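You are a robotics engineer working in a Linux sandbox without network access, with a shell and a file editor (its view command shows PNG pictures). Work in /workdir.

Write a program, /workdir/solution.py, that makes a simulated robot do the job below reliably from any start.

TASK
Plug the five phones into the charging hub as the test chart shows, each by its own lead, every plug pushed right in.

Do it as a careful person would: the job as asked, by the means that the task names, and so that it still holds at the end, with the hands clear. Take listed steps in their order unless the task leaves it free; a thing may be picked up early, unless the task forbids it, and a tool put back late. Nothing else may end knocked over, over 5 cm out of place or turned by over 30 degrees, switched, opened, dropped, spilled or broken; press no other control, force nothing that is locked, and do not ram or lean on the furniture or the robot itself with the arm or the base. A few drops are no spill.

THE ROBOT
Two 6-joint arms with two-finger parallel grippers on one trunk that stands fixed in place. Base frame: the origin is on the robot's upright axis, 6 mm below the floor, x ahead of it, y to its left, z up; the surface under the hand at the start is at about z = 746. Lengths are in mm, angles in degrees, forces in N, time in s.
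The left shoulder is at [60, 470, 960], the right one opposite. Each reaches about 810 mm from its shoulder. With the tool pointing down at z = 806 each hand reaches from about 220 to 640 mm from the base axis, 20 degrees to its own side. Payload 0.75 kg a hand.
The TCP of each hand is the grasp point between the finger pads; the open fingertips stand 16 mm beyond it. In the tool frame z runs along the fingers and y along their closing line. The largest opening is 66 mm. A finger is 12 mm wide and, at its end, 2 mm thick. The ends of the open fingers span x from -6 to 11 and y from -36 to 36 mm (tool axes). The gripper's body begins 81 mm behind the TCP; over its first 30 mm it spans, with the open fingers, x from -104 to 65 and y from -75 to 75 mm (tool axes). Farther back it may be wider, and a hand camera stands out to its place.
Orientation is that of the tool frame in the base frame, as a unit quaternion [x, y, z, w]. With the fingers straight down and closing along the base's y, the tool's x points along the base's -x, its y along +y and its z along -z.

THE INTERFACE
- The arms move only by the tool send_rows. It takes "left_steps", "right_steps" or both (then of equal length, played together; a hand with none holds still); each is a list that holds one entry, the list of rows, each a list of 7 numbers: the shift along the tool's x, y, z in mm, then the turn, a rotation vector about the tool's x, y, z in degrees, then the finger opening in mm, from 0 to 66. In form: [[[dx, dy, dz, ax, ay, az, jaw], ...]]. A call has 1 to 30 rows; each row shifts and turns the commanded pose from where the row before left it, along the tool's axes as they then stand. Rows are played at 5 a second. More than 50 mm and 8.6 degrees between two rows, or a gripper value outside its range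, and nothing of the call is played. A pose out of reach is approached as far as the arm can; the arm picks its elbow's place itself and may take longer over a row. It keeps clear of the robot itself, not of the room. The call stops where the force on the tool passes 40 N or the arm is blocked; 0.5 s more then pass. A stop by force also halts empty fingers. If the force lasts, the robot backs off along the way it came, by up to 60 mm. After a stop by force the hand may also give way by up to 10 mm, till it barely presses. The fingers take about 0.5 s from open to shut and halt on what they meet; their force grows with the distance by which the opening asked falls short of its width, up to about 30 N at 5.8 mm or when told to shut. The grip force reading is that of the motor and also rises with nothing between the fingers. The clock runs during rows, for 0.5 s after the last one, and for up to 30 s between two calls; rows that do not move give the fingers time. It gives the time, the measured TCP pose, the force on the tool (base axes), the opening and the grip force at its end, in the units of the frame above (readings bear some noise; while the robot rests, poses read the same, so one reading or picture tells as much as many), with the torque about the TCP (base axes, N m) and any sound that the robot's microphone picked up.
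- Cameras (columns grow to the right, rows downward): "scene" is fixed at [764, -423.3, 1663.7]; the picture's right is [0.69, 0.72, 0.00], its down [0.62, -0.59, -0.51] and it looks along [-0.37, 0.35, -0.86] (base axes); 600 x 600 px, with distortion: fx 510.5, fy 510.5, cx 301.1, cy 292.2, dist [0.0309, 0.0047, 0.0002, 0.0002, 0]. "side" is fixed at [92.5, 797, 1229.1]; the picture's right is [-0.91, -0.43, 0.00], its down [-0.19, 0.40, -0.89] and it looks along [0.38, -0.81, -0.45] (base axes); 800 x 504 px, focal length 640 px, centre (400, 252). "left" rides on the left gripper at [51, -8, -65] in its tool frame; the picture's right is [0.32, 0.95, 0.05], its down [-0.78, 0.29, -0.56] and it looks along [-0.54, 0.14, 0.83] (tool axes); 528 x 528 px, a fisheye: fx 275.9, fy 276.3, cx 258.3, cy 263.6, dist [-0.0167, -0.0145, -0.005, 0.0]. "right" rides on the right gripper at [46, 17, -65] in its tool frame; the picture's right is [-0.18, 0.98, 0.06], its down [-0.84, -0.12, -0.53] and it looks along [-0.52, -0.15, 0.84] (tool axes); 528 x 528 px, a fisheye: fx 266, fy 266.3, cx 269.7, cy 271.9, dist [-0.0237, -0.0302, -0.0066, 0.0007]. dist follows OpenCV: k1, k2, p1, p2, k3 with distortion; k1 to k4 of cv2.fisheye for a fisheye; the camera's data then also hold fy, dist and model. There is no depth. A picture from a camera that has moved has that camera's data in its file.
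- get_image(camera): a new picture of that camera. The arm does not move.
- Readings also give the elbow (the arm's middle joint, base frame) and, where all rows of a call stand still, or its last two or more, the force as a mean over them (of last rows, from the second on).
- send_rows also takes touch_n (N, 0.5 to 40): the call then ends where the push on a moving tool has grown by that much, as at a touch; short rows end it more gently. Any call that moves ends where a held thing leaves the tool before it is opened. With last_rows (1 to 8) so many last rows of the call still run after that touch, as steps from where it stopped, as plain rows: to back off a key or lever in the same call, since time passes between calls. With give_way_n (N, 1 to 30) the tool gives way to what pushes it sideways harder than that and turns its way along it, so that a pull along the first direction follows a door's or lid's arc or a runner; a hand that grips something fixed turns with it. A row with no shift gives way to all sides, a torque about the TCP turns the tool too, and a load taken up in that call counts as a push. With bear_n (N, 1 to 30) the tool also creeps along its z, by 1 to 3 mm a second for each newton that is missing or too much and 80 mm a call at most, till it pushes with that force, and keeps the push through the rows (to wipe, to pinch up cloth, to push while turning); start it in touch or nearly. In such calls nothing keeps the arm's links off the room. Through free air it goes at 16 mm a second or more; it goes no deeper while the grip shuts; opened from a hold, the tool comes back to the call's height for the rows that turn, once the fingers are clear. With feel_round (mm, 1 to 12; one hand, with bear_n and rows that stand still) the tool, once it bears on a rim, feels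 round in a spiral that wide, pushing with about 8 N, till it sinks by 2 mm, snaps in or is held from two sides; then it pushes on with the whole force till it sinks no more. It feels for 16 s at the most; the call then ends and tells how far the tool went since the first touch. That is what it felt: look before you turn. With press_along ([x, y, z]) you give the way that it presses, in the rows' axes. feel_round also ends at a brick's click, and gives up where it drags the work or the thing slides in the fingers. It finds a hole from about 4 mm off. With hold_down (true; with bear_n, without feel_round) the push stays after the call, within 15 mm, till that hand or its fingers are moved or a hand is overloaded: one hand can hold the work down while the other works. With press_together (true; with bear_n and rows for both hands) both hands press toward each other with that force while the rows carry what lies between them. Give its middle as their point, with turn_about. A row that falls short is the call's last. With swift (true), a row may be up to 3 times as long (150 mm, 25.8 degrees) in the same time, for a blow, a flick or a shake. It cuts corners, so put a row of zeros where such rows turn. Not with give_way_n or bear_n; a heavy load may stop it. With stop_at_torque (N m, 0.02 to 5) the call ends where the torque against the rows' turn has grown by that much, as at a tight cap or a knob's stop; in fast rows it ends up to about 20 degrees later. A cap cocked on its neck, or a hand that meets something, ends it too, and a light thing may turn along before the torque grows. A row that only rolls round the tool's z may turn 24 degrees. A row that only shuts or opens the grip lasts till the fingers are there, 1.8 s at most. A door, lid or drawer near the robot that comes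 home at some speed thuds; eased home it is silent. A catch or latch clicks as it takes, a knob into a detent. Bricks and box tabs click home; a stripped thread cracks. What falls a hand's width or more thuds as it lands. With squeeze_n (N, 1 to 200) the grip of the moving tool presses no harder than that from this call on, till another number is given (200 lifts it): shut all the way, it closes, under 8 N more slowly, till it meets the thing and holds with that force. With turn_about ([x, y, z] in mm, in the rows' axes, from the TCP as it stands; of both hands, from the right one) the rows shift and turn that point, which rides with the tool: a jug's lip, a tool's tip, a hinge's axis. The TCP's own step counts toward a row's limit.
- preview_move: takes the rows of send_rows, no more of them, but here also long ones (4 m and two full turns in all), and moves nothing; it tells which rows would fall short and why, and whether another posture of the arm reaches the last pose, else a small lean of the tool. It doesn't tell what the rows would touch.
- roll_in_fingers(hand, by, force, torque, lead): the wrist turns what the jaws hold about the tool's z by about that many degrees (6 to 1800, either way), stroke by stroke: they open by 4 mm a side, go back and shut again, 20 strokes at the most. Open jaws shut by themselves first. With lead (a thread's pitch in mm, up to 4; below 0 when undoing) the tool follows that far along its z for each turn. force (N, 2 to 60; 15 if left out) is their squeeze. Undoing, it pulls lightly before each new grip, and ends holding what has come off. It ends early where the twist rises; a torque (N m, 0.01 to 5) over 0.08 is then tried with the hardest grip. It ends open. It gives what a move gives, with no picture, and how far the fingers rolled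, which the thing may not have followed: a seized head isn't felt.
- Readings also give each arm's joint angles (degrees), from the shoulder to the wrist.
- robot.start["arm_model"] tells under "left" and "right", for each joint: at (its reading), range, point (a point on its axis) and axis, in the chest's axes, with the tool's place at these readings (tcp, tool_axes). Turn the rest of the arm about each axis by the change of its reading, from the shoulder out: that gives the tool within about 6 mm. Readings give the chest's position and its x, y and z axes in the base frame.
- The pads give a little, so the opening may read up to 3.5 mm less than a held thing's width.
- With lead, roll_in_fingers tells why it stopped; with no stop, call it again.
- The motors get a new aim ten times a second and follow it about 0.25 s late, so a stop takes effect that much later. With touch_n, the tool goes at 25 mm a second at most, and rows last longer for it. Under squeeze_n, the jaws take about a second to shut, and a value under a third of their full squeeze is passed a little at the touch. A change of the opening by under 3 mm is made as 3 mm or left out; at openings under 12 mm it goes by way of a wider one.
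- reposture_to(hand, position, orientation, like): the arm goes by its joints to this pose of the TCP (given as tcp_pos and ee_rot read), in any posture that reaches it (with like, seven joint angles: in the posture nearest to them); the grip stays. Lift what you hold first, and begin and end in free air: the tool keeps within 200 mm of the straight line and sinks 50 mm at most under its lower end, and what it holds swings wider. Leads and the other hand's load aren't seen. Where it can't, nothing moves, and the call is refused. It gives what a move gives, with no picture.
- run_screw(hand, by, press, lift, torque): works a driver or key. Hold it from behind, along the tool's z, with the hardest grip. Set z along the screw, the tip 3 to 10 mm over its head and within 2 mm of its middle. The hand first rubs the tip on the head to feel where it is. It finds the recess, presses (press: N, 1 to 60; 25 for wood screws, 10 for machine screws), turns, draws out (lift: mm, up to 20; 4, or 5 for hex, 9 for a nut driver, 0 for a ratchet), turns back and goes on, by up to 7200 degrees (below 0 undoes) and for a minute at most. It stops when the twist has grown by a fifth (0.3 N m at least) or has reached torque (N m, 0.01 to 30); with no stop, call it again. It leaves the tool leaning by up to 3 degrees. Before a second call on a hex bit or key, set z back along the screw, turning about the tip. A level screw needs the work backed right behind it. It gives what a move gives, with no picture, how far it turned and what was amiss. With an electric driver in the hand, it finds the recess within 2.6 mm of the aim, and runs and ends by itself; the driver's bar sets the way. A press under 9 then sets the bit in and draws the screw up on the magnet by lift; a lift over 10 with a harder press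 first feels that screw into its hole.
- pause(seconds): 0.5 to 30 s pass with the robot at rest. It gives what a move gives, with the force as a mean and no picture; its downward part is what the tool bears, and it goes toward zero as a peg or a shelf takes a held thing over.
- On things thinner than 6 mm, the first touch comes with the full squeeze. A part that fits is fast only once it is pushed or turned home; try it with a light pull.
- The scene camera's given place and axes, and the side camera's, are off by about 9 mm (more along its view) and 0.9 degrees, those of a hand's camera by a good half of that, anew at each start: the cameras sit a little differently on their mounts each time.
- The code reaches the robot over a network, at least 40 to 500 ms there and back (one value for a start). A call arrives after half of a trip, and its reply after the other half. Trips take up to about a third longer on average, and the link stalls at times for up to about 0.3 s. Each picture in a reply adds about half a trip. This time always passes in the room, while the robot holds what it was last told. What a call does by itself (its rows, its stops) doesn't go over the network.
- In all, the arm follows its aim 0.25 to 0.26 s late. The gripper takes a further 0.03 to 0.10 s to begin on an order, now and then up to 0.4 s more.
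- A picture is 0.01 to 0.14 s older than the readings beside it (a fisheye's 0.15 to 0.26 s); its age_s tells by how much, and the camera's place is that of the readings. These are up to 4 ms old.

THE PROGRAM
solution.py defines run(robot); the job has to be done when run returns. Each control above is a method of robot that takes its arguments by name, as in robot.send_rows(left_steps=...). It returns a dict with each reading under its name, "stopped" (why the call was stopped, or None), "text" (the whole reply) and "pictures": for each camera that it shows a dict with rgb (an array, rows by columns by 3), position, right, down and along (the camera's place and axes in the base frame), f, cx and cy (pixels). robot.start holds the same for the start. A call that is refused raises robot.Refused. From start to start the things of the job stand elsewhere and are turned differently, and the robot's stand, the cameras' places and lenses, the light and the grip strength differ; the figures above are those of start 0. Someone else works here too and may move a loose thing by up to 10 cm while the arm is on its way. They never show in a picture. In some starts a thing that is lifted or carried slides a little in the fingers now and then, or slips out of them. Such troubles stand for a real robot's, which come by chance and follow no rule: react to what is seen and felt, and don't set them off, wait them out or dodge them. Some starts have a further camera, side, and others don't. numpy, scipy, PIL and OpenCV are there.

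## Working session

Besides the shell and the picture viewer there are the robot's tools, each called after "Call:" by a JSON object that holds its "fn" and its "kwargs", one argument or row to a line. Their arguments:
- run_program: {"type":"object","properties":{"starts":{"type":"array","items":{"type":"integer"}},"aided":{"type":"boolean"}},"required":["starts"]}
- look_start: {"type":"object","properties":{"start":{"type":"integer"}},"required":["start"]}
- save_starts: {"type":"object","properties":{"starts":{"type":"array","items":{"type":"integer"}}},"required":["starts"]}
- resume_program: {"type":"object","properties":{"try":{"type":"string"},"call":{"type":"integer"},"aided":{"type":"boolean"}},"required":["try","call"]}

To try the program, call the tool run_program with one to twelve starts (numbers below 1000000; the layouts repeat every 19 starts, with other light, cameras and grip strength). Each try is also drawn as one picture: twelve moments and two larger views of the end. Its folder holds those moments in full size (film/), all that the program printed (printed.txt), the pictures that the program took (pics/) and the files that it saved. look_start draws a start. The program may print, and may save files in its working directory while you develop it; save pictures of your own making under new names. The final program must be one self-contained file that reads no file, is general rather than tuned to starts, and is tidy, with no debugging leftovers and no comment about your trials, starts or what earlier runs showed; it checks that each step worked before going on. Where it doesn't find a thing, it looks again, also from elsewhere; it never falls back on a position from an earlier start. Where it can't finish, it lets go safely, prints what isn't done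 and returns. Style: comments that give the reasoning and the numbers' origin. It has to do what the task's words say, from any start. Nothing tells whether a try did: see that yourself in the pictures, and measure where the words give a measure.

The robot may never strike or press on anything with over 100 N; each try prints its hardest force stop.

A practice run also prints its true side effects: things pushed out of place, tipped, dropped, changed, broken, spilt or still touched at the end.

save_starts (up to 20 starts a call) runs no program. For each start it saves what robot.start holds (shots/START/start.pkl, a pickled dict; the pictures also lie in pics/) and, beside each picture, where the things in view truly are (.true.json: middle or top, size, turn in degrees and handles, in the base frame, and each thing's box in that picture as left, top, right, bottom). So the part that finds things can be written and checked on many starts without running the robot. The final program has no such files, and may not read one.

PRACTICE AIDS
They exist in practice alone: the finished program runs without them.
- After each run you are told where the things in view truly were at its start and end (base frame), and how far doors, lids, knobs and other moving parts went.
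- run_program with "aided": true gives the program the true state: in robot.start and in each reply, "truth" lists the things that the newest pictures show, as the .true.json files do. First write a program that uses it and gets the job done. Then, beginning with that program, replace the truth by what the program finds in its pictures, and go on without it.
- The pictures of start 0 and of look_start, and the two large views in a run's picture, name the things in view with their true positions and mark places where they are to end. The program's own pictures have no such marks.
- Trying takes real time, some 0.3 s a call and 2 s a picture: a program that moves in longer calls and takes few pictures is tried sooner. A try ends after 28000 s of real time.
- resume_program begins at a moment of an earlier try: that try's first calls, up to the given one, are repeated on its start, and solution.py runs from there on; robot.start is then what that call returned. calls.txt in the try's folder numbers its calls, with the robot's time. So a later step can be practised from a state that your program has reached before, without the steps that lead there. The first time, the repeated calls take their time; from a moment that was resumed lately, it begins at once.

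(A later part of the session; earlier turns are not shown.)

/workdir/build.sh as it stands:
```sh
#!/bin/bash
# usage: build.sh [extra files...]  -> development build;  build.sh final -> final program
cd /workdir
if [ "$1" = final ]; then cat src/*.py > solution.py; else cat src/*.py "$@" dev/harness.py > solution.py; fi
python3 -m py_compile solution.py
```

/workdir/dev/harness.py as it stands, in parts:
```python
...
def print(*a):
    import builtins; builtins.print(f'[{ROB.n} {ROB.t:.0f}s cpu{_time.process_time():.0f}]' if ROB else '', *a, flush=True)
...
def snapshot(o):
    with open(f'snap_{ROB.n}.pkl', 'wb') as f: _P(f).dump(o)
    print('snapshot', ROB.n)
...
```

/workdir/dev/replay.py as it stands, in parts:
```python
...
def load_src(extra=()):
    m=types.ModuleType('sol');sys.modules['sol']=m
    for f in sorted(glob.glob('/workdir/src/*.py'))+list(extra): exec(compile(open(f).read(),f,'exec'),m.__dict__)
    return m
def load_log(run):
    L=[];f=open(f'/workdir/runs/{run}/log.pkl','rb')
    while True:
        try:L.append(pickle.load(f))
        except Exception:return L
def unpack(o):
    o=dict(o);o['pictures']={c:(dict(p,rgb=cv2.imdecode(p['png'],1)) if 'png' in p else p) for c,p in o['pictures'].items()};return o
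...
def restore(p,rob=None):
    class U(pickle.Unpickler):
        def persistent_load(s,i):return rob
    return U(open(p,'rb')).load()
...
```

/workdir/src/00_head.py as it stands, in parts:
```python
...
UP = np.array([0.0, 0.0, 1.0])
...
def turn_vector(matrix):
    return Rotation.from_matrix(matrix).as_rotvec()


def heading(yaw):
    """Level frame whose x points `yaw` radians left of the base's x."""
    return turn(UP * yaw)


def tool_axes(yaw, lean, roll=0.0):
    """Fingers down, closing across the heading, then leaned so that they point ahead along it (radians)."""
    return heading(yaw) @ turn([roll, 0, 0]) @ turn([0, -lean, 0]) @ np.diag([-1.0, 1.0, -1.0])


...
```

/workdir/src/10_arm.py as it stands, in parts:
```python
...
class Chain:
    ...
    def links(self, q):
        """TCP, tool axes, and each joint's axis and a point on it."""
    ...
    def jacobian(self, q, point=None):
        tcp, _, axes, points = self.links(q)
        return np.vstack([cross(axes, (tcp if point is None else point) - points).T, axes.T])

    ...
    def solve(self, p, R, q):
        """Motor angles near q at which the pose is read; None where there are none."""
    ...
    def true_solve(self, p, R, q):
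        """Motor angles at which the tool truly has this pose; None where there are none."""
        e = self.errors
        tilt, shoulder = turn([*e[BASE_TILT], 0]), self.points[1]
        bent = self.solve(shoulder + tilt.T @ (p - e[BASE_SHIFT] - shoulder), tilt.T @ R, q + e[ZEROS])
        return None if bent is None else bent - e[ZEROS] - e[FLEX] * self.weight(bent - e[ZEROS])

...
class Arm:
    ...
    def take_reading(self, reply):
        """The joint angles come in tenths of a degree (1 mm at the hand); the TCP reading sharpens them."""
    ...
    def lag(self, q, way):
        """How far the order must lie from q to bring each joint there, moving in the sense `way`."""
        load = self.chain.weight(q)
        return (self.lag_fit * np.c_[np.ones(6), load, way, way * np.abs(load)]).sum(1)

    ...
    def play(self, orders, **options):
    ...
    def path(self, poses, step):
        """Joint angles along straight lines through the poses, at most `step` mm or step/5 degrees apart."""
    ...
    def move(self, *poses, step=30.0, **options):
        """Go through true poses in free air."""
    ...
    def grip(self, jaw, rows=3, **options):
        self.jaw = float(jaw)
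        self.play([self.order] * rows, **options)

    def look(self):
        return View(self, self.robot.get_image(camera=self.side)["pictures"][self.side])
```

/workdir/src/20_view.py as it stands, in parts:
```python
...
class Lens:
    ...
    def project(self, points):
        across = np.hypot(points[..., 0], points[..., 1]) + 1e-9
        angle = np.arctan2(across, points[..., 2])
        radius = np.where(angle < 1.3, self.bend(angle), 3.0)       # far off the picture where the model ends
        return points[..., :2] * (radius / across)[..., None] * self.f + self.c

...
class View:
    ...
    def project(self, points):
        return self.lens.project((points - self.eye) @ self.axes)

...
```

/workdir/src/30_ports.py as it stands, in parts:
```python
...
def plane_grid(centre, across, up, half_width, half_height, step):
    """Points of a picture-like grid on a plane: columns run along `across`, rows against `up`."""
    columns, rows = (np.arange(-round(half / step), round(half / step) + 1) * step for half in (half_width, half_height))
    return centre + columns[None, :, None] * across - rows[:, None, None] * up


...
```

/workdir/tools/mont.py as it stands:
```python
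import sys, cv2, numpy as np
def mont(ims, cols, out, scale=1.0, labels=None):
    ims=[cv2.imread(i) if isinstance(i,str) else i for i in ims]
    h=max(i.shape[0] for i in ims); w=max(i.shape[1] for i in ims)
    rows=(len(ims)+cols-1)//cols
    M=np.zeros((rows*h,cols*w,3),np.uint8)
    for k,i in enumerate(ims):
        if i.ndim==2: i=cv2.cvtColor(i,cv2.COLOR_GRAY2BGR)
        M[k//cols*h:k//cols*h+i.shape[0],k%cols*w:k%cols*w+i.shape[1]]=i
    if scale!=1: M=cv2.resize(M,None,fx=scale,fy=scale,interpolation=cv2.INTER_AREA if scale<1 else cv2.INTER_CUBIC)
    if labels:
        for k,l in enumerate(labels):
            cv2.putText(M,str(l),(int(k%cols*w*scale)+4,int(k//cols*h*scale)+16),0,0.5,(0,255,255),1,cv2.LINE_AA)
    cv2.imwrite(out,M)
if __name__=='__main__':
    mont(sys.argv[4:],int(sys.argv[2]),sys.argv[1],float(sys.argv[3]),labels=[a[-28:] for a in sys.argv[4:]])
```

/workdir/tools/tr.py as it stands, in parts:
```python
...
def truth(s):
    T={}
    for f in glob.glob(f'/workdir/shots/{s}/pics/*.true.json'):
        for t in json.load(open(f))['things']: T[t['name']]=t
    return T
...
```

```bash
cd /workdir && cat runs/008_start7/out.txt; cat > dev/pics.py <<'E'
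# usage: pics.py run cols scale [crop] [n ...]
from replay import *
run,cols,sc,crop=sys.argv[1],int(sys.argv[2]),float(sys.argv[3]),int(sys.argv[4]);ns=[int(a) for a in sys.argv[5:]]
ims=[];lab=[]
for n,(k,kw,o) in enumerate(load_log(run)):
    if k=='get_image' and (not ns or n in ns):
        p=unpack(o)['pictures'][kw['camera']];im=p['rgb'][:,:,::-1].copy()
        if kw['camera'] in('left','right'):
            im=cv2.rotate(im,cv2.ROTATE_180);im=im[264-crop:264+crop,264-crop:264+crop]
        ims.append(np.clip(255*(im/255.)**0.75,0,255).astype(np.uint8));lab.append(n)
mont(ims,cols,'/workdir/v/a.png',sc,lab)
E
python3 dev/pics.py 008_start7 4 1.2 140
```

```text
[2 158s cpu0] [-1.76 -2.71 59.3 ]
[3 160s cpu0] [-1.19 -1.85 15.29]
[5 162s cpu0] [-0.64  0.49  0.77] [-3.5  0.1  5.7]
[7 164s cpu1] [-0.5   2.33  0.72] 15.4 24.9 [-3.35  0.67  4.43]
[10 166s cpu1] 15.4 {'name': 'wide red plug', 'centre': [419.0, 450.0, 797.0], 'size': [17.0, 9.0, 44.0], 'yaw': -56.0, 'tilt': 91, 'foot_top_z': [792.0, 801.0]} [-0.41  1.66 15.67]
[12 170s cpu1] 15.4 {'name': 'wide red plug', 'centre': [388.0, 185.0, 755.0], 'size': [17.0, 9.0, 44.0], 'yaw': -86.0, 'tilt': 91, 'foot_top_z': [751.0, 760.0]} [-0.23 -0.44 16.05]
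[12 170s cpu1] 23.113043003190075
[14 176s cpu1] snapshot 14
```

View /workdir/v/a.png

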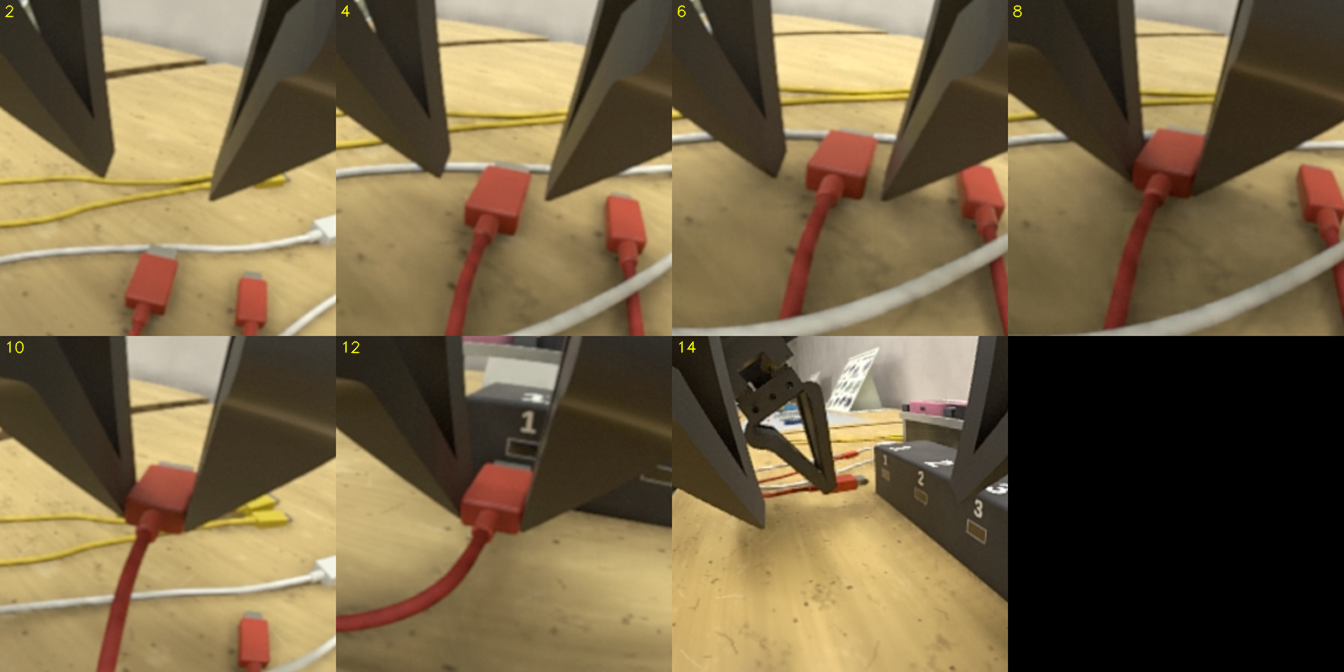

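```bash
cd /workdir/dev && cat > t6.py <<'E'
from replay import *
S=load_src()
ims=[]
for run in ['007_start7','007_start1']:
  arms,bench,P,T=restore(f'/workdir/v/{run}_s.pkl')
  for name in (['wide red plug','slim red plug','wide white plug','slim blue plug'] if '7' in run[4:] else ['wide blue plug','slim blue plug','wide grey plug','wide yellow plug']):
    t=T[name];c=np.array(t['centre']);c[2]=bench.z+(4.3 if 'wide' in name else 3.4);Z=S.heading(np.radians(t['yaw']+90))
    vs=sorted(bench.views,key=lambda v:np.linalg.norm(v.eye-c)+2*np.linalg.norm((v.eye-c)[:2]))
    for v in vs[:2]:
        G=S.plane_grid(c,Z[:,0],Z[:,1],30,13,0.2)
        im=cv2.remap(v.rgb,v.project(G).astype(np.float32),None,cv2.INTER_CUBIC)[:,:,::-1].copy()
        im[:4,::25]=0;im[::25,:4]=0
        ims.append(im);print(name,t['size'],(v.eye-c)@Z)
mont(ims,4,'/workdir/v/a.png')
E
python3 t6.py
```

```text
wide red plug [17.0, 9.0, 44.0] [-54.91 -15.65 204.64]
wide red plug [17.0, 9.0, 44.0] [ 35.94  29.   259.98]
slim red plug [12.0, 7.0, 39.0] [-53.75  26.52 205.54]
slim red plug [12.0, 7.0, 39.0] [ 59.01  -7.33 237.22]
wide white plug [17.0, 9.0, 44.0] [-39.51  19.13 236.32]
wide white plug [17.0, 9.0, 44.0] [ 47.13 -89.51 225.49]
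slim blue plug [12.0, 7.0, 39.0] [ -7.23  88.87 126.81]
slim blue plug [12.0, 7.0, 39.0] [ 28.17  88.56 165.13]
wide blue plug [17.0, 9.0, 44.0] [-52.29  44.26 124.01]
wide blue plug [17.0, 9.0, 44.0] [-30.18  66.96 161.8 ]
slim blue plug [13.0, 7.0, 39.0] [ 41.96  -3.95 228.36]
slim blue plug [13.0, 7.0, 39.0] [ 35.95  89.68 124.91]
wide grey plug [17.0, 9.0, 44.0] [ 10.15 -57.9  228.19]
wide grey plug [17.0, 9.0, 44.0] [-92.45  -2.93 204.53]
wide yellow plug [17.0, 9.0, 44.0] [ 14.42  32.21 237.17]
wide yellow plug [17.0, 9.0, 44.0] [-73.35 -40.8  201.44]
```

View /workdir/v/a.png

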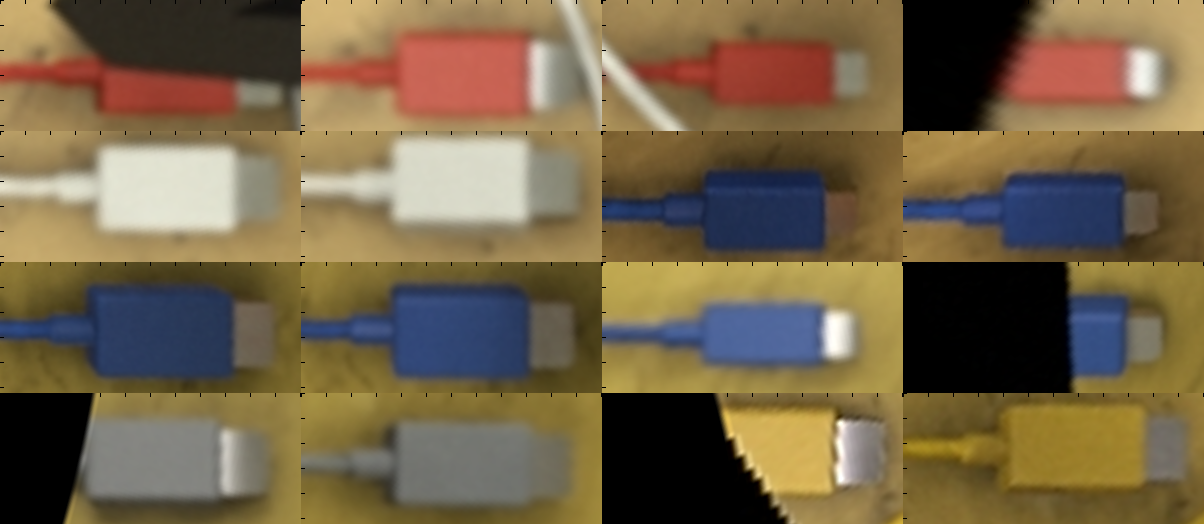

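```bash
cd /workdir && cat > dev/exp_g2.py <<'E'
def run(robot):
    arms,bench,P,T=restore('/workdir/runs/008_start7/snap_14.pkl')
    L,Rr=arms
    L.move((L.p+[-10,0,15],L.R))
    for j in (0,1,2,3,4,5):
        for sg in (1,-1):
            q0=L.q.copy();out=[];o0=L.order.copy()
            st=0.1 if j in(1,2) else 0.06
            for k in range(24 if sg<0 else 20):
                o=L.order.copy();o[j]+=sg*np.radians(st);L.play([o]);out.append(np.degrees(L.q-q0)[j])
            print(j,sg,'lag0 %.2f'%np.degrees(o0-q0)[j],' '.join('%.2f'%x for x in out),np.degrees(L.q-q0))
E
./build.sh dev/exp_g2.py
```

```text
(no output)
```

Call:
{"fn": "resume_program", "kwargs": {
  "try": "008_start7",
  "call": 122,
  "aided": true
}}

```text
start 7: the program ran to its end; ended at 398 s after 265 calls; force stops 0; side effects: tr red lead a is still touched; picture: runs/009_start7/film.png
truly, at the start (base frame, mm): red test lead middle [337.0, 349.0, 735.0]; wide red plug middle [421.0, 450.0, 738.0], turned -57.0 degrees; slim red plug middle [443.0, 414.0, 737.0], turned -57.0 degrees; white test lead middle [403.0, 443.0, 737.0]; wide white plug middle [523.0, 405.0, 738.0], turned -117.0 degrees; slim white plug middle [503.0, 368.0, 737.0], turned -117.0 degrees; blue test lead middle [369.0, -238.0, 735.0]; wide blue plug middle [398.0, -129.0, 738.0], turned -49.0 degrees; slim blue plug middle [472.0, -139.0, 737.0], turned -27.0 degrees; yellow test lead middle [432.0, 526.0, 735.0]; wide yellow plug middle [551.0, 482.0, 738.0], turned -102.0 degrees; slim yellow plug middle [540.0, 465.0, 737.0], turned -120.0 degrees; grey test lead middle [571.0, -255.0, 735.0]; wide grey plug middle [709.0, -285.0, 738.0], turned -122.0 degrees; slim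 grey plug middle [653.0, -337.0, 737.0], turned -92.0 degrees; purple phone middle [574.0, -1.0, 802.0], turned -86.0 degrees
truly, at the end (base frame, mm): red test lead middle [321.0, 288.0, 742.0]; wide red plug middle [379.0, 183.0, 775.0], turned -87.0 degrees; slim red plug middle [438.0, 373.0, 737.0], turned -51.0 degrees; white test lead middle [387.0, 327.0, 737.0]; wide white plug middle [496.0, 408.0, 738.0], turned -65.0 degrees; slim white plug middle [502.0, 358.0, 737.0], turned -63.0 degrees; blue test lead middle [369.0, -238.0, 735.0]; wide blue plug middle [398.0, -129.0, 738.0], turned -49.0 degrees; slim blue plug middle [472.0, -139.0, 737.0], turned -27.0 degrees; yellow test lead middle [432.0, 526.0, 735.0]; wide yellow plug middle [551.0, 482.0, 738.0], turned -102.0 degrees; slim yellow plug middle [540.0, 465.0, 737.0], turned -120.0 degrees; grey test lead middle [571.0, -255.0, 735.0]; wide grey plug middle [709.0, -285.0, 738.0], turned -122.0 degrees; slim grey plug middle [653.0, -337.0, 737.0], turned -92.0 degrees; green phone middle [569.0, 83.0, 802.0], turned -86.0 degrees
```

```bash
cd /workdir && tail -3 runs/008_start7/calls.txt | cut -c1-200; cat runs/009_start7/out.txt
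```

```text
120 170.2 s get_image
121 175.7 s send_rows
122 175.8 s get_image
[21 194s cpu0] 0 1 lag0 0.40 -0.01 0.02 0.14 0.14 0.14 0.22 0.35 0.35 0.39 0.39 0.47 0.59 0.66 0.80 0.81 0.93 0.93 0.98 1.08 1.16 [ 1.16 -0.16  0.16  0.29  0.18 -0.43]
[45 214s cpu0] 0 -1 lag0 0.44 0.00 -0.01 -0.01 -0.01 -0.01 -0.02 -0.02 -0.06 -0.06 -0.06 -0.32 -0.32 -0.40 -0.40 -0.44 -0.49 -0.60 -0.66 -0.70 -0.78 -0.89 -0.98 -1.00 -1.04 [-1.04 -0.03  0.   -0.1  -0.18 -0.09]
[65 230s cpu1] 1 1 lag0 -0.86 0.00 -0.01 -0.01 -0.04 -0.03 -0.05 0.00 -0.04 -0.05 -0.05 -0.03 -0.01 0.07 0.24 0.25 0.43 0.57 0.56 0.62 0.64 [-0.05  0.64  0.29 -0.72 -0.36  0.63]
[89 250s cpu1] 1 -1 lag0 0.50 -0.04 -0.03 -0.02 -0.03 -0.02 -0.02 -0.02 -0.00 -0.02 -0.02 -0.02 -0.04 -0.05 -0.04 -0.06 -0.05 -0.04 -0.14 -0.32 -0.38 -0.40 -0.45 -0.59 -0.59 [-0.03 -0.59 -0.11  0.92  0.67 -0.82]
[109 267s cpu1] 2 1 lag0 0.24 0.04 0.02 0.03 0.06 0.16 0.31 0.43 0.55 0.54 0.69 0.83 1.03 1.01 1.05 1.07 1.23 1.25 1.26 1.51 1.58 [-0.02 -0.22  1.58 -1.04 -0.43  1.  ]
[133 288s cpu1] 2 -1 lag0 0.65 0.00 0.00 -0.01 0.01 -0.02 -0.06 -0.25 -0.27 -0.49 -0.54 -0.68 -0.70 -0.71 -0.71 -0.89 -1.04 -1.23 -1.43 -1.46 -1.45 -1.46 -1.44 -1.66 -1.78 [ 0.03 -0.02 -1.78  0.87  0.33 -0.8 ]
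[153 304s cpu1] 3 1 lag0 0.39 -0.01 -0.00 0.05 0.04 -0.01 -0.01 0.45 0.60 0.60 0.60 0.60 0.60 0.60 0.60 1.16 0.86 0.86 0.86 0.86 0.86 [ 0.02 -0.    0.01  0.86 -0.16  0.01]
[177 324s cpu1] 3 -1 lag0 0.73 0.00 0.00 0.00 0.00 0.00 0.00 0.00 0.00 -0.29 -0.29 -0.29 -0.29 -0.29 -0.29 -0.86 -0.86 -0.86 -0.86 -0.86 -0.86 -0.86 -0.86 -0.86 -0.86 [-0.04 -0.   -0.03 -0.86 -0.03  0.11]
[197 341s cpu1] 4 1 lag0 -0.36 0.02 0.02 0.00 0.00 0.00 0.03 0.36 0.40 0.41 0.41 0.43 0.43 0.99 0.94 0.78 0.78 1.18 1.18 1.18 1.18 [ 0.03 -0.12 -0.08 -0.29  1.18 -0.07]
[221 361s cpu1] 4 -1 lag0 -0.33 0.00 0.00 0.00 0.00 0.02 -0.25 -0.25 -0.24 -0.24 -0.46 -0.46 -0.46 -0.47 -0.67 -0.67 -0.69 -0.69 -0.88 -0.88 -0.88 -1.09 -1.10 -1.10 -1.11 [-0.02  0.06 -0.14  0.06 -1.11 -0.03]
[241 378s cpu1] 5 1 lag0 0.09 -0.03 -0.03 -0.03 -0.03 -0.03 -0.03 0.07 0.14 0.14 0.14 0.14 0.14 0.14 0.25 0.25 0.25 0.39 0.39 0.56 0.56 [ 0.01 -0.09  0.06  0.   -0.24  0.56]
[265 398s cpu1] 5 -1 lag0 0.73 0.00 0.00 0.00 0.00 0.00 0.00 0.00 0.00 0.00 0.02 0.02 0.02 0.19 0.21 0.21 -0.04 -0.04 0.00 0.00 0.00 0.00 0.00 -0.56 -0.58 [-0.01  0.02 -0.02  0.03 -0.25 -0.58]
```

```bash
cd /workdir && cat > dev/exp_g2.py <<'E'
def jump(self,order):
    p, R = self.chain.links(order)[:2]
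    like = np.insert(np.degrees(order), 2, 0.0)
    self.take_reading(self.robot.reposture_to(hand=self.side, position=p.tolist(), like=like.tolist(),orientation=Rotation.from_matrix(R).as_quat().tolist()))
    self.order=order
def run(robot):
    arms,bench,P,T=restore('/workdir/runs/008_start7/snap_14.pkl')
    L,Rr=arms
    L.move((L.p+[-10,0,15],L.R))
    print(np.degrees(L.q))
    for j in (0,1,2,3,4,5):
        for sg in (1,-1):
            q0=L.q.copy();out=[];o0=L.order.copy()
            st=0.1 if j in(1,2) else 0.06
            for k in range(24 if sg<0 else 20):
                o=L.order.copy();o[j]+=sg*np.radians(st);jump(L,o);out.append(np.degrees(L.q-q0)[j])
            print(j,sg,'lag0 %.2f'%np.degrees(o0-q0)[j],' '.join('%.2f'%x for x in out),np.degrees(L.q-q0))
E
./build.sh dev/exp_g2.py
```

```text
(no output)
```

Call:
{"fn": "resume_program", "kwargs": {
  "try": "008_start7",
  "call": 122,
  "aided": true
}}

```text
start 7: the program ran to its end; ended at 397 s after 265 calls; force stops 0; side effects: tr red lead a is still touched; picture: runs/010_start7/film.png
truly, at the start (base frame, mm): red test lead middle [337.0, 349.0, 735.0]; wide red plug middle [421.0, 450.0, 738.0], turned -57.0 degrees; slim red plug middle [443.0, 414.0, 737.0], turned -57.0 degrees; white test lead middle [403.0, 443.0, 737.0]; wide white plug middle [523.0, 405.0, 738.0], turned -117.0 degrees; slim white plug middle [503.0, 368.0, 737.0], turned -117.0 degrees; blue test lead middle [369.0, -238.0, 735.0]; wide blue plug middle [398.0, -129.0, 738.0], turned -49.0 degrees; slim blue plug middle [472.0, -139.0, 737.0], turned -27.0 degrees; yellow test lead middle [432.0, 526.0, 735.0]; wide yellow plug middle [551.0, 482.0, 738.0], turned -102.0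 degrees; slim yellow plug middle [540.0, 465.0, 737.0], turned -120.0 degrees; grey test lead middle [571.0, -255.0, 735.0]; wide grey plug middle [709.0, -285.0, 738.0], turned -122.0 degrees; slim grey plug middle [653.0, -337.0, 737.0], turned -92.0 degrees; purple phone middle [574.0, -1.0, 802.0], turned -86.0 degrees
truly, at the end (base frame, mm): red test lead middle [319.0, 291.0, 741.0]; wide red plug middle [374.0, 185.0, 768.0], turned -87.0 degrees; slim red plug middle [438.0, 373.0, 737.0], turned -52.0 degrees; white test lead middle [386.0, 330.0, 737.0]; wide white plug middle [497.0, 408.0, 738.0], turned -66.0 degrees; slim white plug middle [502.0, 358.0, 737.0], turned -64.0 degrees; blue test lead middle [369.0, -238.0, 735.0]; wide blue plug middle [398.0, -129.0, 738.0], turned -49.0 degrees; yellow test lead middle [432.0, 526.0, 735.0]; wide yellow plug middle [551.0, 482.0, 738.0], turned -102.0 degrees; slim yellow plug middle [540.0, 465.0, 737.0], turned -120.0 degrees; grey test lead middle [571.0, -255.0, 735.0]; wide grey plug middle [709.0, -285.0, 738.0], turned -122.0 degrees; slim grey plug middle [653.0, -337.0, 737.0], turned -92.0 degrees; green phone middle [569.0, 83.0, 802.0], turned -86.0 degrees; black phone middle [563.0, 168.0, 802.0], turned -86.0 degrees
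```

```bash
cd /workdir && uniq runs/010_start7/out.txt | cut -c1-260 | head -50
```

```text
[1 177s cpu0] [ 54.47  26.48 117.87 -56.09  32.43 106.49]
[21 194s cpu0] 0 1 lag0 0.44 0.09 0.10 0.13 0.33 0.33 0.33 0.37 0.59 0.61 0.74 0.76 0.76 0.91 0.91 1.04 1.04 1.12 1.08 1.22 1.35 [ 1.35 -0.03  0.76  0.79 -0.34 -0.29]
[45 214s cpu0] 0 -1 lag0 0.29 0.00 0.00 0.01 0.01 0.01 0.01 0.01 0.00 0.00 -0.09 -0.11 -0.11 -0.23 -0.40 -0.41 -0.41 -0.40 -0.49 -0.50 -0.63 -0.63 -0.63 -0.78 -0.87 [-0.87  0.02  0.03 -0.42 -0.06  0.26]
[65 230s cpu1] 1 1 lag0 -1.06 0.03 0.04 0.04 0.00 0.01 0.01 -0.01 -0.01 0.13 0.25 0.33 0.37 0.56 0.66 0.76 0.89 0.90 0.97 1.13 1.22 [-0.1   1.22  0.06  0.73 -0.04 -0.37]
[89 250s cpu1] 1 -1 lag0 -0.28 0.02 0.01 -0.00 -0.00 0.01 0.02 0.02 0.02 0.01 -0.02 0.01 0.04 -0.03 -0.10 -0.15 -0.21 -0.28 -0.48 -0.61 -0.75 -0.73 -0.90 -1.01 -1.09 [-0.01 -1.09 -0.01 -0.28  0.16  0.14]
[109 267s cpu1] 2 1 lag0 -0.28 0.00 0.02 0.16 0.16 0.43 0.55 0.52 0.65 0.71 0.73 0.85 0.89 1.16 1.24 1.32 1.33 1.51 1.52 1.50 1.72 [-0.04 -0.16  1.72 -0.12 -0.1  -0.01]
[133 287s cpu1] 2 -1 lag0 -0.00 0.05 0.03 0.05 0.01 -0.01 -0.01 -0.01 -0.16 -0.29 -0.31 -0.49 -0.48 -0.68 -0.61 -0.61 -0.83 -0.84 -1.13 -1.38 -1.39 -1.52 -1.58 -1.73 -1.74 [ 0.    0.01 -1.74 -0.26 -0.15  0.16]
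[153 304s cpu1] 3 1 lag0 0.27 0.02 0.02 0.34 0.34 0.34 0.34 0.34 0.34 0.72 0.72 0.72 0.72 0.72 0.72 1.13 1.13 1.13 1.13 1.13 1.13 [-0.   -0.    0.01  1.13  0.14 -0.  ]
[177 324s cpu1] 3 -1 lag0 0.34 0.00 0.00 0.00 0.00 0.00 0.00 0.00 0.00 0.00 0.00 -0.66 -0.66 -0.66 -0.66 -0.10 -0.36 -0.36 -0.36 -0.36 -0.36 -0.36 -0.68 -0.68 -0.68 [ 0.01 -0.   -0.   -0.68 -0.04 -0.57]
[197 340s cpu1] 4 1 lag0 0.15 0.00 0.00 -0.00 -0.00 0.21 0.21 0.21 0.21 0.76 0.83 0.83 0.83 0.83 0.83 0.83 0.83 0.83 0.83 1.44 1.22 [-0.01 -0.01 -0.07 -0.29  1.22  0.4 ]
[221 360s cpu1] 4 -1 lag0 0.12 -0.04 -0.04 -0.04 -0.04 -0.04 -0.03 -0.03 -0.10 -0.10 -0.10 -0.10 -0.63 -0.63 -0.63 -0.63 -0.63 -0.63 -0.63 -1.15 -1.15 -1.15 -1.15 -1.15 -1.15 [ 0.   -0.02 -0.22  0.37 -1.15 -0.33]
[241 377s cpu1] 5 1 lag0 0.33 0.00 -0.07 -0.06 -0.06 -0.06 -0.06 1.18 1.18 1.18 1.18 1.18 1.21 1.24 1.24 1.24 1.24 1.24 1.24 1.19 1.19 [-0.03  0.    0.02 -0.39 -0.48  1.19]
[265 397s cpu1] 5 -1 lag0 0.34 -0.00 -0.00 -0.00 -0.00 -0.00 -0.00 -0.00 -0.37 -0.39 -0.18 -0.16 -0.16 -0.36 -0.36 -0.36 -0.36 -0.36 -0.36 -0.36 -0.36 -0.78 -0.78 -0.78 -0.78 [-0.02 -0.02 -0.01  0.    0.01 -0.78]
```

```bash
cd /workdir && cat > dev/t7.py <<'E'
from replay import *
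S=load_src()
arms,bench,P,T=restore('/workdir/runs/008_start7/snap_14.pkl');L=arms[0]
for run in ['009_start7','010_start7']:
  LG=load_log(run)
  for n in list(range(134,154))+list(range(222,236)):
    o=LG[n][2];L.take_reading(o)
    if n in(134,222):q0=L.q.copy();print()
    J=L.chain.jacobian(L.q);tau=J[:3].T@np.array(o['left_wrist_force'])/1000+J[3:].T@np.array(o['left_torque'])
    print(n,np.degrees(L.q-q0),tau,o['left_tcp_pos'])
E
cd dev; python3 t7.py
```

```text
134 [0. 0. 0. 0. 0. 0.] [ 0.35  0.93  1.02  0.26  0.02 -0.  ] [371.3, 187.1, 788.6]
135 [-0.   -0.02  0.03  0.    0.01  0.  ] [ 0.2   0.99  0.54  0.15 -0.17  0.  ] [371.2, 187.3, 788.6]
136 [-0.02 -0.01  0.01  0.05 -0.32 -0.04] [-0.11  0.94  0.38  0.07 -0.04  0.  ] [371.1, 186.2, 788.4]
137 [-0.04 -0.01  0.03  0.04 -0.38 -0.04] [ 0.06  0.91  0.44  0.1  -0.09 -0.  ] [371.1, 186.2, 788.3]
138 [-0.03 -0.02  0.03 -0.01 -0.48 -0.  ] [ 0.05  0.27 -0.43 -0.08 -0.21 -0.01] [371.1, 185.7, 788.4]
139 [-0.03 -0.02  0.03 -0.01 -0.48 -0.  ] [ 0.06  1.    0.1   0.02 -0.22 -0.03] [371.1, 185.7, 788.4]
140 [ 0.04 -0.03  0.05  0.46 -0.39 -0.01] [ 0.23  1.56  1.07  0.3  -0.17  0.03] [370.0, 186.0, 788.0]
141 [ 0.02 -0.03  0.04  0.61 -0.4  -0.07] [ 0.04  0.72  0.36  0.14 -0.13  0.05] [369.9, 186.1, 787.9]
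142 [ 0.02 -0.03  0.04  0.61 -0.4  -0.07] [ 0.11  1.24  0.8   0.22 -0.11  0.01] [369.9, 186.1, 787.9]
143 [ 0.02 -0.03  0.04  0.61 -0.4  -0.07] [-0.22  0.74  0.13  0.06 -0.12  0.04] [369.9, 186.1, 787.9]
144 [ 0.02 -0.03  0.04  0.61 -0.4  -0.07] [ 0.04  0.68  0.13  0.1  -0.19  0.04] [369.9, 186.1, 787.9]
145 [ 0.02 -0.03  0.04  0.61 -0.4  -0.07] [ 0.27  1.07  0.2   0.1  -0.33 -0.  ] [369.9, 186.1, 787.9]
146 [ 0.02 -0.03  0.04  0.61 -0.4  -0.07] [-0.02  0.34 -0.32 -0.01 -0.25  0.03] [369.9, 186.1, 787.9]
147 [ 0.02 -0.03  0.04  0.61 -0.4  -0.07] [-0.03  0.63  0.03  0.02 -0.18  0.01] [369.9, 186.1, 787.9]
148 [ 0.01 -0.02  0.04  1.17 -0.27 -0.11] [-0.13  1.1   0.81  0.19 -0.01  0.03] [369.1, 186.8, 787.4]
149 [ 0.04 -0.    0.01  0.86 -0.16  0.01] [ 0.35  0.65  0.02  0.07 -0.31 -0.  ] [369.6, 186.8, 787.7]
150 [ 0.04 -0.    0.01  0.86 -0.16  0.01] [-0.26  1.01  0.37  0.04 -0.06 -0.02] [369.6, 186.8, 787.7]
151 [ 0.04 -0.    0.01  0.86 -0.16  0.01] [-0.08  1.    0.6   0.13 -0.04 -0.01] [369.6, 186.8, 787.7]
152 [ 0.04 -0.    0.01  0.86 -0.16  0.01] [-0.36  0.86  0.59  0.06  0.09 -0.03] [369.6, 186.8, 787.7]
153 [ 0.03 -0.01  0.03  0.86 -0.16  0.01] [-0.2   0.54  0.05 -0.06 -0.07 -0.05] [369.6, 186.9, 787.7]

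222 [0. 0. 0. 0. 0. 0.] [-0.26  0.91  0.55  0.07  0.08 -0.01] [372.4, 184.5, 790.4]
223 [0. 0. 0. 0. 0. 0.] [ 0.04  0.39 -0.07 -0.03 -0.11 -0.01] [372.4, 184.5, 790.4]
224 [0. 0. 0. 0. 0. 0.] [-0.05  0.57 -0.05  0.02 -0.15  0.02] [372.4, 184.5, 790.4]
225 [0. 0. 0. 0. 0. 0.] [-0.1   0.59  0.17 -0.   -0.04 -0.02] [372.4, 184.5, 790.4]
226 [0. 0. 0. 0. 0. 0.] [ 0.43  0.78  0.38  0.08 -0.19 -0.06] [372.4, 184.5, 790.4]
227 [0. 0. 0. 0. 0. 0.] [ 0.06  0.74  0.15  0.04 -0.14 -0.  ] [372.4, 184.5, 790.4]
228 [ 0.    0.   -0.    0.01  0.01  0.1 ] [ 0.1   0.92  0.28  0.04 -0.17 -0.04] [372.4, 184.5, 790.4]
229 [ 0.01  0.   -0.   -0.02  0.01  0.17] [ 0.03  0.8   0.2  -0.05 -0.12 -0.09] [372.4, 184.5, 790.4]
230 [ 0.01  0.   -0.   -0.02  0.01  0.17] [ 0.36  0.42  0.06 -0.04 -0.19 -0.09] [372.4, 184.5, 790.4]
231 [ 0.01  0.   -0.   -0.02  0.01  0.17] [-0.14  0.59 -0.03 -0.07 -0.08 -0.05] [372.4, 184.5, 790.4]
232 [ 0.01  0.   -0.   -0.02  0.01  0.17] [-0.05  0.69  0.22 -0.07 -0.06 -0.11] [372.4, 184.5, 790.4]
233 [ 0.01  0.   -0.   -0.02  0.01  0.17] [ 0.15  0.55  0.25 -0.   -0.08 -0.08] [372.4, 184.5, 790.4]
234 [ 0.01  0.   -0.   -0.02  0.01  0.17] [ 0.26  0.62  0.12 -0.02 -0.2  -0.09] [372.4, 184.5, 790.4]
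235 [-0.   -0.    0.01 -0.02 -0.02  0.28] [ 0.25  1.05  0.38  0.05 -0.18 -0.07] [372.4, 184.5, 790.4]

134 [0. 0. 0. 0. 0. 0.] [-0.    1.26  0.94  0.17 -0.   -0.04] [365.7, 188.4, 782.6]
135 [0. 0. 0. 0. 0. 0.] [ 0.28  0.99  0.5   0.13 -0.22 -0.03] [365.7, 188.4, 782.6]
136 [-0.02 -0.03  0.01  0.32  0.03  0.02] [ 0.33  0.65  0.06  0.03 -0.29 -0.04] [365.3, 188.7, 782.5]
137 [-0.02 -0.03  0.01  0.32  0.03  0.02] [ 0.21  0.71  0.27  0.06 -0.16 -0.03] [365.3, 188.7, 782.5]
138 [-0.02 -0.03  0.01  0.32  0.03  0.02] [ 0.48  0.65  0.42  0.15 -0.2  -0.01] [365.3, 188.7, 782.5]
139 [-0.02 -0.03  0.01  0.32  0.03  0.02] [ 0.09  0.59  0.03 -0.02 -0.18 -0.05] [365.3, 188.7, 782.5]
140 [-0.02 -0.03  0.01  0.32  0.03  0.02] [ 0.03  0.59  0.46  0.08  0.01 -0.01] [365.3, 188.7, 782.5]
141 [-0.03 -0.02 -0.    0.31  0.03  0.01] [ 0.21  0.69  0.21  0.05 -0.18 -0.03] [365.4, 188.7, 782.5]
142 [-0.02 -0.02 -0.    0.69  0.05  0.02] [-0.06  0.78  0.24  0.02 -0.14 -0.03] [364.8, 188.9, 782.2]
143 [-0.02 -0.02 -0.    0.69  0.05  0.02] [ 0.13  0.9   0.57  0.16 -0.13 -0.01] [364.8, 188.9, 782.2]
144 [-0.02 -0.02 -0.    0.69  0.05  0.02] [-0.34  0.87  0.65  0.08  0.11 -0.01] [364.8, 188.9, 782.2]
145 [-0.02 -0.02 -0.    0.69  0.05  0.02] [ 0.35  0.46  0.06  0.09 -0.23  0.01] [364.8, 188.9, 782.2]
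146 [-0.02 -0.02 -0.    0.69  0.05  0.02] [ 0.11  0.48  0.11 -0.   -0.13 -0.03] [364.8, 188.9, 782.2]
147 [-0.02 -0.02 -0.    0.69  0.05  0.02] [ 0.18  0.44  0.17  0.01 -0.13 -0.05] [364.8, 188.9, 782.2]
148 [-0.01 -0.01  0.01  1.1   0.06  0.02] [ 0.2   1.08  0.75  0.14 -0.1  -0.04] [364.0, 189.1, 781.7]
149 [-0.01 -0.01  0.01  1.1   0.06  0.02] [ 0.11  0.48  0.33  0.07 -0.03 -0.  ] [364.0, 189.1, 781.7]
150 [-0.01 -0.01  0.01  1.1   0.06  0.02] [ 0.01  0.71  0.37  0.07 -0.06 -0.  ] [364.0, 189.1, 781.7]
151 [-0.01 -0.01  0.01  1.1   0.06  0.02] [-0.28  0.92  0.55  0.1   0.05  0.02] [364.0, 189.1, 781.7]
152 [-0.01 -0.01  0.01  1.1   0.06  0.02] [-0.17  0.65  0.24 -0.   -0.02 -0.04] [364.0, 189.1, 781.7]
153 [-0.01 -0.01  0.01  1.1   0.06  0.02] [-0.04  0.69  0.28  0.02 -0.08 -0.04] [364.0, 189.1, 781.7]

222 [0. 0. 0. 0. 0. 0.] [ 0.    0.51  0.02  0.07 -0.15  0.04] [366.2, 187.1, 783.6]
223 [-0.02  0.01  0.04  0.03 -0.34 -0.07] [ 0.02  0.51  0.39  0.07  0.02 -0.01] [365.9, 186.3, 783.2]
224 [-0.02 -0.    0.05  0.03 -0.38 -0.06] [ 0.38  0.47  0.1   0.07 -0.19 -0.01] [365.8, 186.2, 783.2]
225 [-0.02 -0.    0.05  0.03 -0.38 -0.06] [ 0.18  0.95  0.38  0.13 -0.16  0.02] [365.8, 186.2, 783.2]
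226 [-0.02 -0.    0.05  0.03 -0.38 -0.06] [ 0.34  0.53  0.2   0.1  -0.16  0.01] [365.8, 186.2, 783.2]
227 [-0.02 -0.    0.05  0.03 -0.38 -0.06] [-0.04  0.63  0.22  0.01 -0.05 -0.02] [365.8, 186.2, 783.2]
228 [-0.04 -0.02  0.04 -0.92 -0.37  1.18] [ 0.33  0.4  -0.45 -0.05 -0.38 -0.  ] [367.5, 185.9, 784.2]
229 [-0.04 -0.02  0.04 -0.92 -0.37  1.18] [ 0.37  0.39 -0.5  -0.06 -0.44 -0.03] [367.5, 185.9, 784.2]
230 [-0.04 -0.02  0.04 -0.92 -0.37  1.18] [-0.22  0.88  0.05 -0.03 -0.15 -0.02] [367.5, 185.9, 784.2]
231 [-0.04 -0.02  0.04 -0.92 -0.37  1.18] [ 0.28  0.15 -0.76 -0.1  -0.43  0.  ] [367.5, 185.9, 784.2]
232 [-0.04 -0.02  0.04 -0.92 -0.37  1.18] [-0.05  0.31 -0.55 -0.12 -0.26 -0.01] [367.5, 185.9, 784.2]
233 [-0.03 -0.01  0.01 -0.41 -0.13  1.21] [ 0.1   1.02  0.42  0.11 -0.17 -0.  ] [366.9, 186.7, 783.9]
234 [-0.03 -0.   -0.01 -0.35 -0.08  1.24] [-0.17  1.1   0.56  0.12 -0.07  0.02] [366.9, 186.8, 783.9]
235 [-0.03 -0.   -0.01 -0.35 -0.08  1.24] [ 0.07  1.12  0.49  0.13 -0.19  0.02] [366.9, 186.8, 783.9]
```

```bash
cd /workdir && cat > dev/exp_g2.py <<'E'
def run(robot):
    arms,bench,P,T=restore('/workdir/runs/008_start7/snap_14.pkl')
    L,Rr=arms;port=P[0];lean=np.radians(30);port.yaw=np.radians(3.63)
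    R=tool_axes(port.yaw,lean);Z=port.axes
    tip=np.array([-0.3,0,15.9])+25*R.T@Z[:,0]
    rng=np.random.default_rng(0)
    def rel():return (L.p+L.R@tip-port.centre)@Z
    def to(x,step=2):L.move((port.centre+Z@x-R@tip,R),step=step)
    o=port.centre+Z@[-35,-90,25];Ro=tool_axes(np.radians(85),np.radians(35));Rr.move((o,Ro))
    for k,(dy,dz) in enumerate([(0,0),(0,0),(1,0),(-1,0),(0,1),(0,-1),(2,0),(-2,0),(0,2),(0,-2),(0,0),(0,0)]):
        to([-14,dy,dz],5);to([-3,dy,dz]);a=rel();f0=L.force
        if k<2:Rr.look();L.look()
        to([1,dy,dz]);b=rel();to([5,dy,dz]);c=rel()
        if k<2:Rr.look()
        L.look()
        print((dy,dz),a,b,c,(L.force-f0)@Z,(np.array(robot.truth['wide red plug']['centre'])-port.centre)@Z,robot.truth['wide red plug']['tilt'])
E
./build.sh dev/exp_g2.py
```

```text
(no output)
```

Call:
{"fn": "resume_program", "kwargs": {
  "try": "008_start7",
  "call": 122,
  "aided": true
}}

```text
start 7: the program ran to its end; ended at 270 s after 67 calls; force stops 0; side effects: tr red lead a is still touched; picture: runs/011_start7/film.png
truly, at the start (base frame, mm): red test lead middle [337.0, 349.0, 735.0]; wide red plug middle [421.0, 450.0, 738.0], turned -57.0 degrees; slim red plug middle [443.0, 414.0, 737.0], turned -57.0 degrees; white test lead middle [403.0, 443.0, 737.0]; wide white plug middle [523.0, 405.0, 738.0], turned -117.0 degrees; slim white plug middle [503.0, 368.0, 737.0], turned -117.0 degrees; blue test lead middle [369.0, -238.0, 735.0]; wide blue plug middle [398.0, -129.0, 738.0], turned -49.0 degrees; slim blue plug middle [472.0, -139.0, 737.0], turned -27.0 degrees; yellow test lead middle [432.0, 526.0, 735.0]; wide yellow plug middle [551.0, 482.0, 738.0], turned -102.0 degrees; slim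 yellow plug middle [540.0, 465.0, 737.0], turned -120.0 degrees; grey test lead middle [571.0, -255.0, 735.0]; wide grey plug middle [709.0, -285.0, 738.0], turned -122.0 degrees; slim grey plug middle [653.0, -337.0, 737.0], turned -92.0 degrees; purple phone middle [574.0, -1.0, 802.0], turned -86.0 degrees
truly, at the end (base frame, mm): red test lead middle [327.0, 282.0, 740.0]; wide red plug middle [406.0, 184.0, 758.0], turned -86.0 degrees; slim red plug middle [438.0, 372.0, 737.0], turned -51.0 degrees; white test lead middle [388.0, 325.0, 737.0]; wide white plug middle [496.0, 408.0, 738.0], turned -64.0 degrees; slim white plug middle [502.0, 358.0, 737.0], turned -62.0 degrees; blue test lead middle [369.0, -238.0, 735.0]; wide blue plug middle [398.0, -129.0, 738.0], turned -49.0 degrees; yellow test lead middle [432.0, 526.0, 735.0]; wide yellow plug middle [551.0, 482.0, 738.0], turned -102.0 degrees; slim yellow plug middle [540.0, 465.0, 737.0], turned -120.0 degrees; grey test lead middle [571.0, -255.0, 735.0]; wide grey plug middle [709.0, -285.0, 738.0], turned -122.0 degrees; slim grey plug middle [653.0, -337.0, 737.0], turned -92.0 degrees; black phone middle [563.0, 168.0, 802.0], turned -86.0 degrees; green phone middle [569.0, 83.0, 802.0], turned -86.0 degrees
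```

```bash
cd /workdir && uniq runs/011_start7/out.txt | cut -c1-260 | head -50;python3 dev/pics.py 011_start7 4 2 70 $(python3 -c "
import sys;sys.path.insert(0,'dev')
from replay import *
print(*[n for n,l in enumerate(load_log('011_start7')) if l[0]=='get_image'][:8])")
```

```text
[9 185s cpu1] (0, 0) [-2.61  2.03 -0.41] [ 0.09  1.26 -0.54] [ 2.35  0.1  -0.75] [-4.08  1.96  0.1 ] [-22.75  -0.13  -0.32] 91
[17 193s cpu1] (0, 0) [-3.04 -0.6  -0.08] [ 0.63 -0.48 -0.43] [ 1.92 -0.67 -0.22] [-4.07  2.16  2.  ] [-23.81  -1.06  -0.32] 90
[22 201s cpu1] (1, 0) [-2.64  1.68 -0.11] [0.89 0.73 0.21] [2.49 0.12 0.02] [-3.59  1.83  1.9 ] [-22.75  -0.13  -0.32] 89
[27 208s cpu1] (-1, 0) [-1.92  0.35 -0.51] [ 0.23 -1.6  -0.65] [ 0.33 -1.58 -0.83] [-4.03  2.76  3.7 ] [-24.81  -1.    -0.32] 90
[32 216s cpu1] (0, 1) [-2.48  1.2  -0.12] [ 0.86 -0.28  0.97] [ 1.85 -0.55  0.73] [-3.58  2.03  3.3 ] [-22.81  -1.13   0.68] 88
[37 223s cpu1] (0, -1) [-2.61  0.48 -1.43] [ 0.35  0.73 -0.69] [ 2.09 -0.49 -0.77] [-3.92  2.95  2.3 ] [-22.75  -0.13  -0.32] 91
[42 232s cpu1] (2, 0) [-3.07  1.39 -0.07] [ 0.94  0.1  -0.26] [ 2.2  -0.59 -0.42] [-2.83 -0.32  4.1 ] [-22.75  -0.13  -0.32] 90
[47 239s cpu1] (-2, 0) [-2.4  -1.58 -0.17] [ 0.3  -2.43 -1.03] [ 0.01 -3.34 -2.7 ] [-6.12  1.49  1.7 ] [-25.    -3.99  -2.32] 90
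[52 247s cpu1] (0, 2) [-1.72  1.14  2.  ] [ 0.68 -1.12  1.39] [ 1.   -0.94  0.86] [-6.11  1.69  4.7 ] [-23.81  -1.06   0.68] 87
[57 254s cpu1] (0, -2) [-1.99  0.92 -2.36] [-0.08  0.54 -2.69] [ 0.38 -1.12 -4.65] [-5.19  0.33  3.4 ] [-24.81  -1.    -4.32] 87
[62 262s cpu1] (0, 0) [-1.92  0.01  0.18] [ 0.27 -0.83 -0.26] [ 0.88 -0.96 -1.05] [-8.66  2.45  4.4 ] [-23.81  -1.06  -0.32] 91
[67 269s cpu1] (0, 0) [-2.13  1.34 -0.14] [ 0.73  0.21 -0.44] [ 2.1  -0.75 -0.67] [-5.6   4.86  5.3 ] [-22.81  -1.13  -0.32] 90
```

View /workdir/v/a.png

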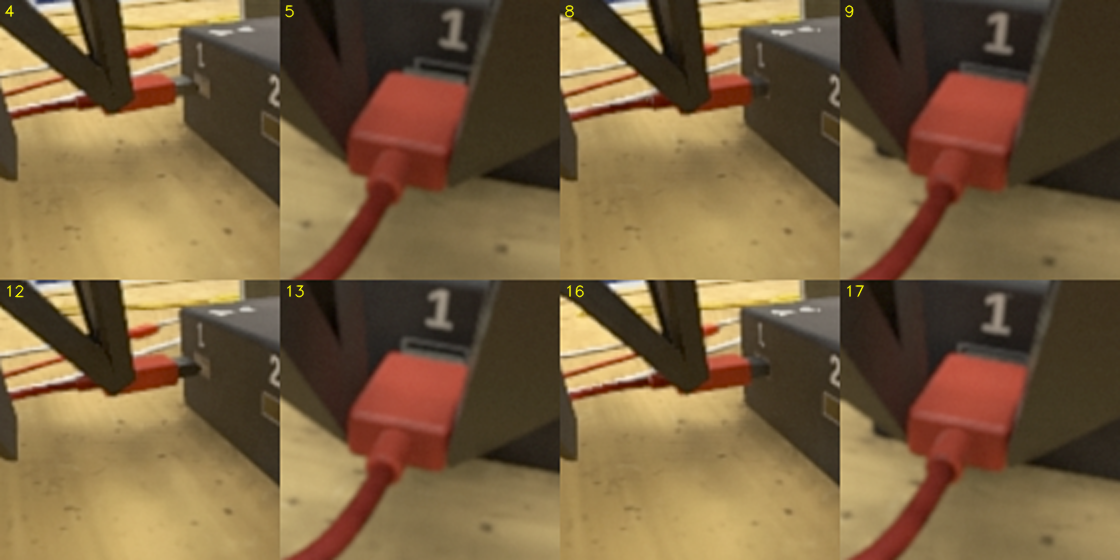

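```bash
cd /workdir && cat > dev/exp_g2.py <<'E'
def run(robot):
    arms,bench,P,T=restore('/workdir/runs/008_start7/snap_14.pkl')
    L,Rr=arms;port=P[0];lean=np.radians(30);port.yaw=np.radians(3.63)
    R=tool_axes(port.yaw,lean);Z=port.axes
    tip=np.array([-0.3,0,15.9])+25*R.T@Z[:,0]
    def rel():return (L.p+L.R@tip-port.centre)@Z
    def to(x,step=2):L.move((port.centre+Z@x-R@tip,R),step=step)
    o=port.centre+Z@[-35,-90,25];Ro=tool_axes(np.radians(85),np.radians(35));Rr.move((o,Ro))
    for k in range(5):
        to([-14,0,0],5);to([-3,0,0]);L.look();Rr.look();to([1,0,0]);to([4,0,0]);print(rel())
        if rel()[0]>1.6:break
    K=np.array([110,65,65,30,30,20.])
    base=L.q+L.lag(L.q,np.zeros(6));fix=np.zeros(6)
    for F in list(range(3,40,3))+[30,20,10,0]:
        x=rel();x[1:]=0
        qt=L.chain.true_solve(port.centre+Z@x-R@tip,R,L.q)
        J=L.chain.jacobian(L.q,L.p+L.R@tip)
        fix+=0.5*(qt-L.q)
        way=np.sign(np.linalg.solve(J,np.r_[Z[:,0],0,0,0]))
        o=qt+L.lag(qt,way*0.5)+J[:3].T@(Z[:,0]*F)/1000/K+fix
        L.play([(o+L.order)/2,o,o,o]);L.look();Rr.look()
        t=robot.truth['wide red plug']
        print(F,rel(),np.degrees(turn_vector(L.R@R.T)@Z),L.force@Z,(np.array(t['centre'])-port.centre)@Z,t['tilt'],t['yaw'],np.degrees(fix))
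    snapshot((arms,bench,P,T))
    L.grip(28);L.look();Rr.look();print(rel(),(np.array(robot.truth['wide red plug']['centre'])-port.centre)@Z)
    L.move((L.p+UP*50,L.R));L.look();Rr.look();print(rel(),(np.array(robot.truth['wide red plug']['centre'])-port.centre)@Z)
    snapshot((arms,bench,P,T))
E
./build.sh dev/exp_g2.py
```

```text
(no output)
```

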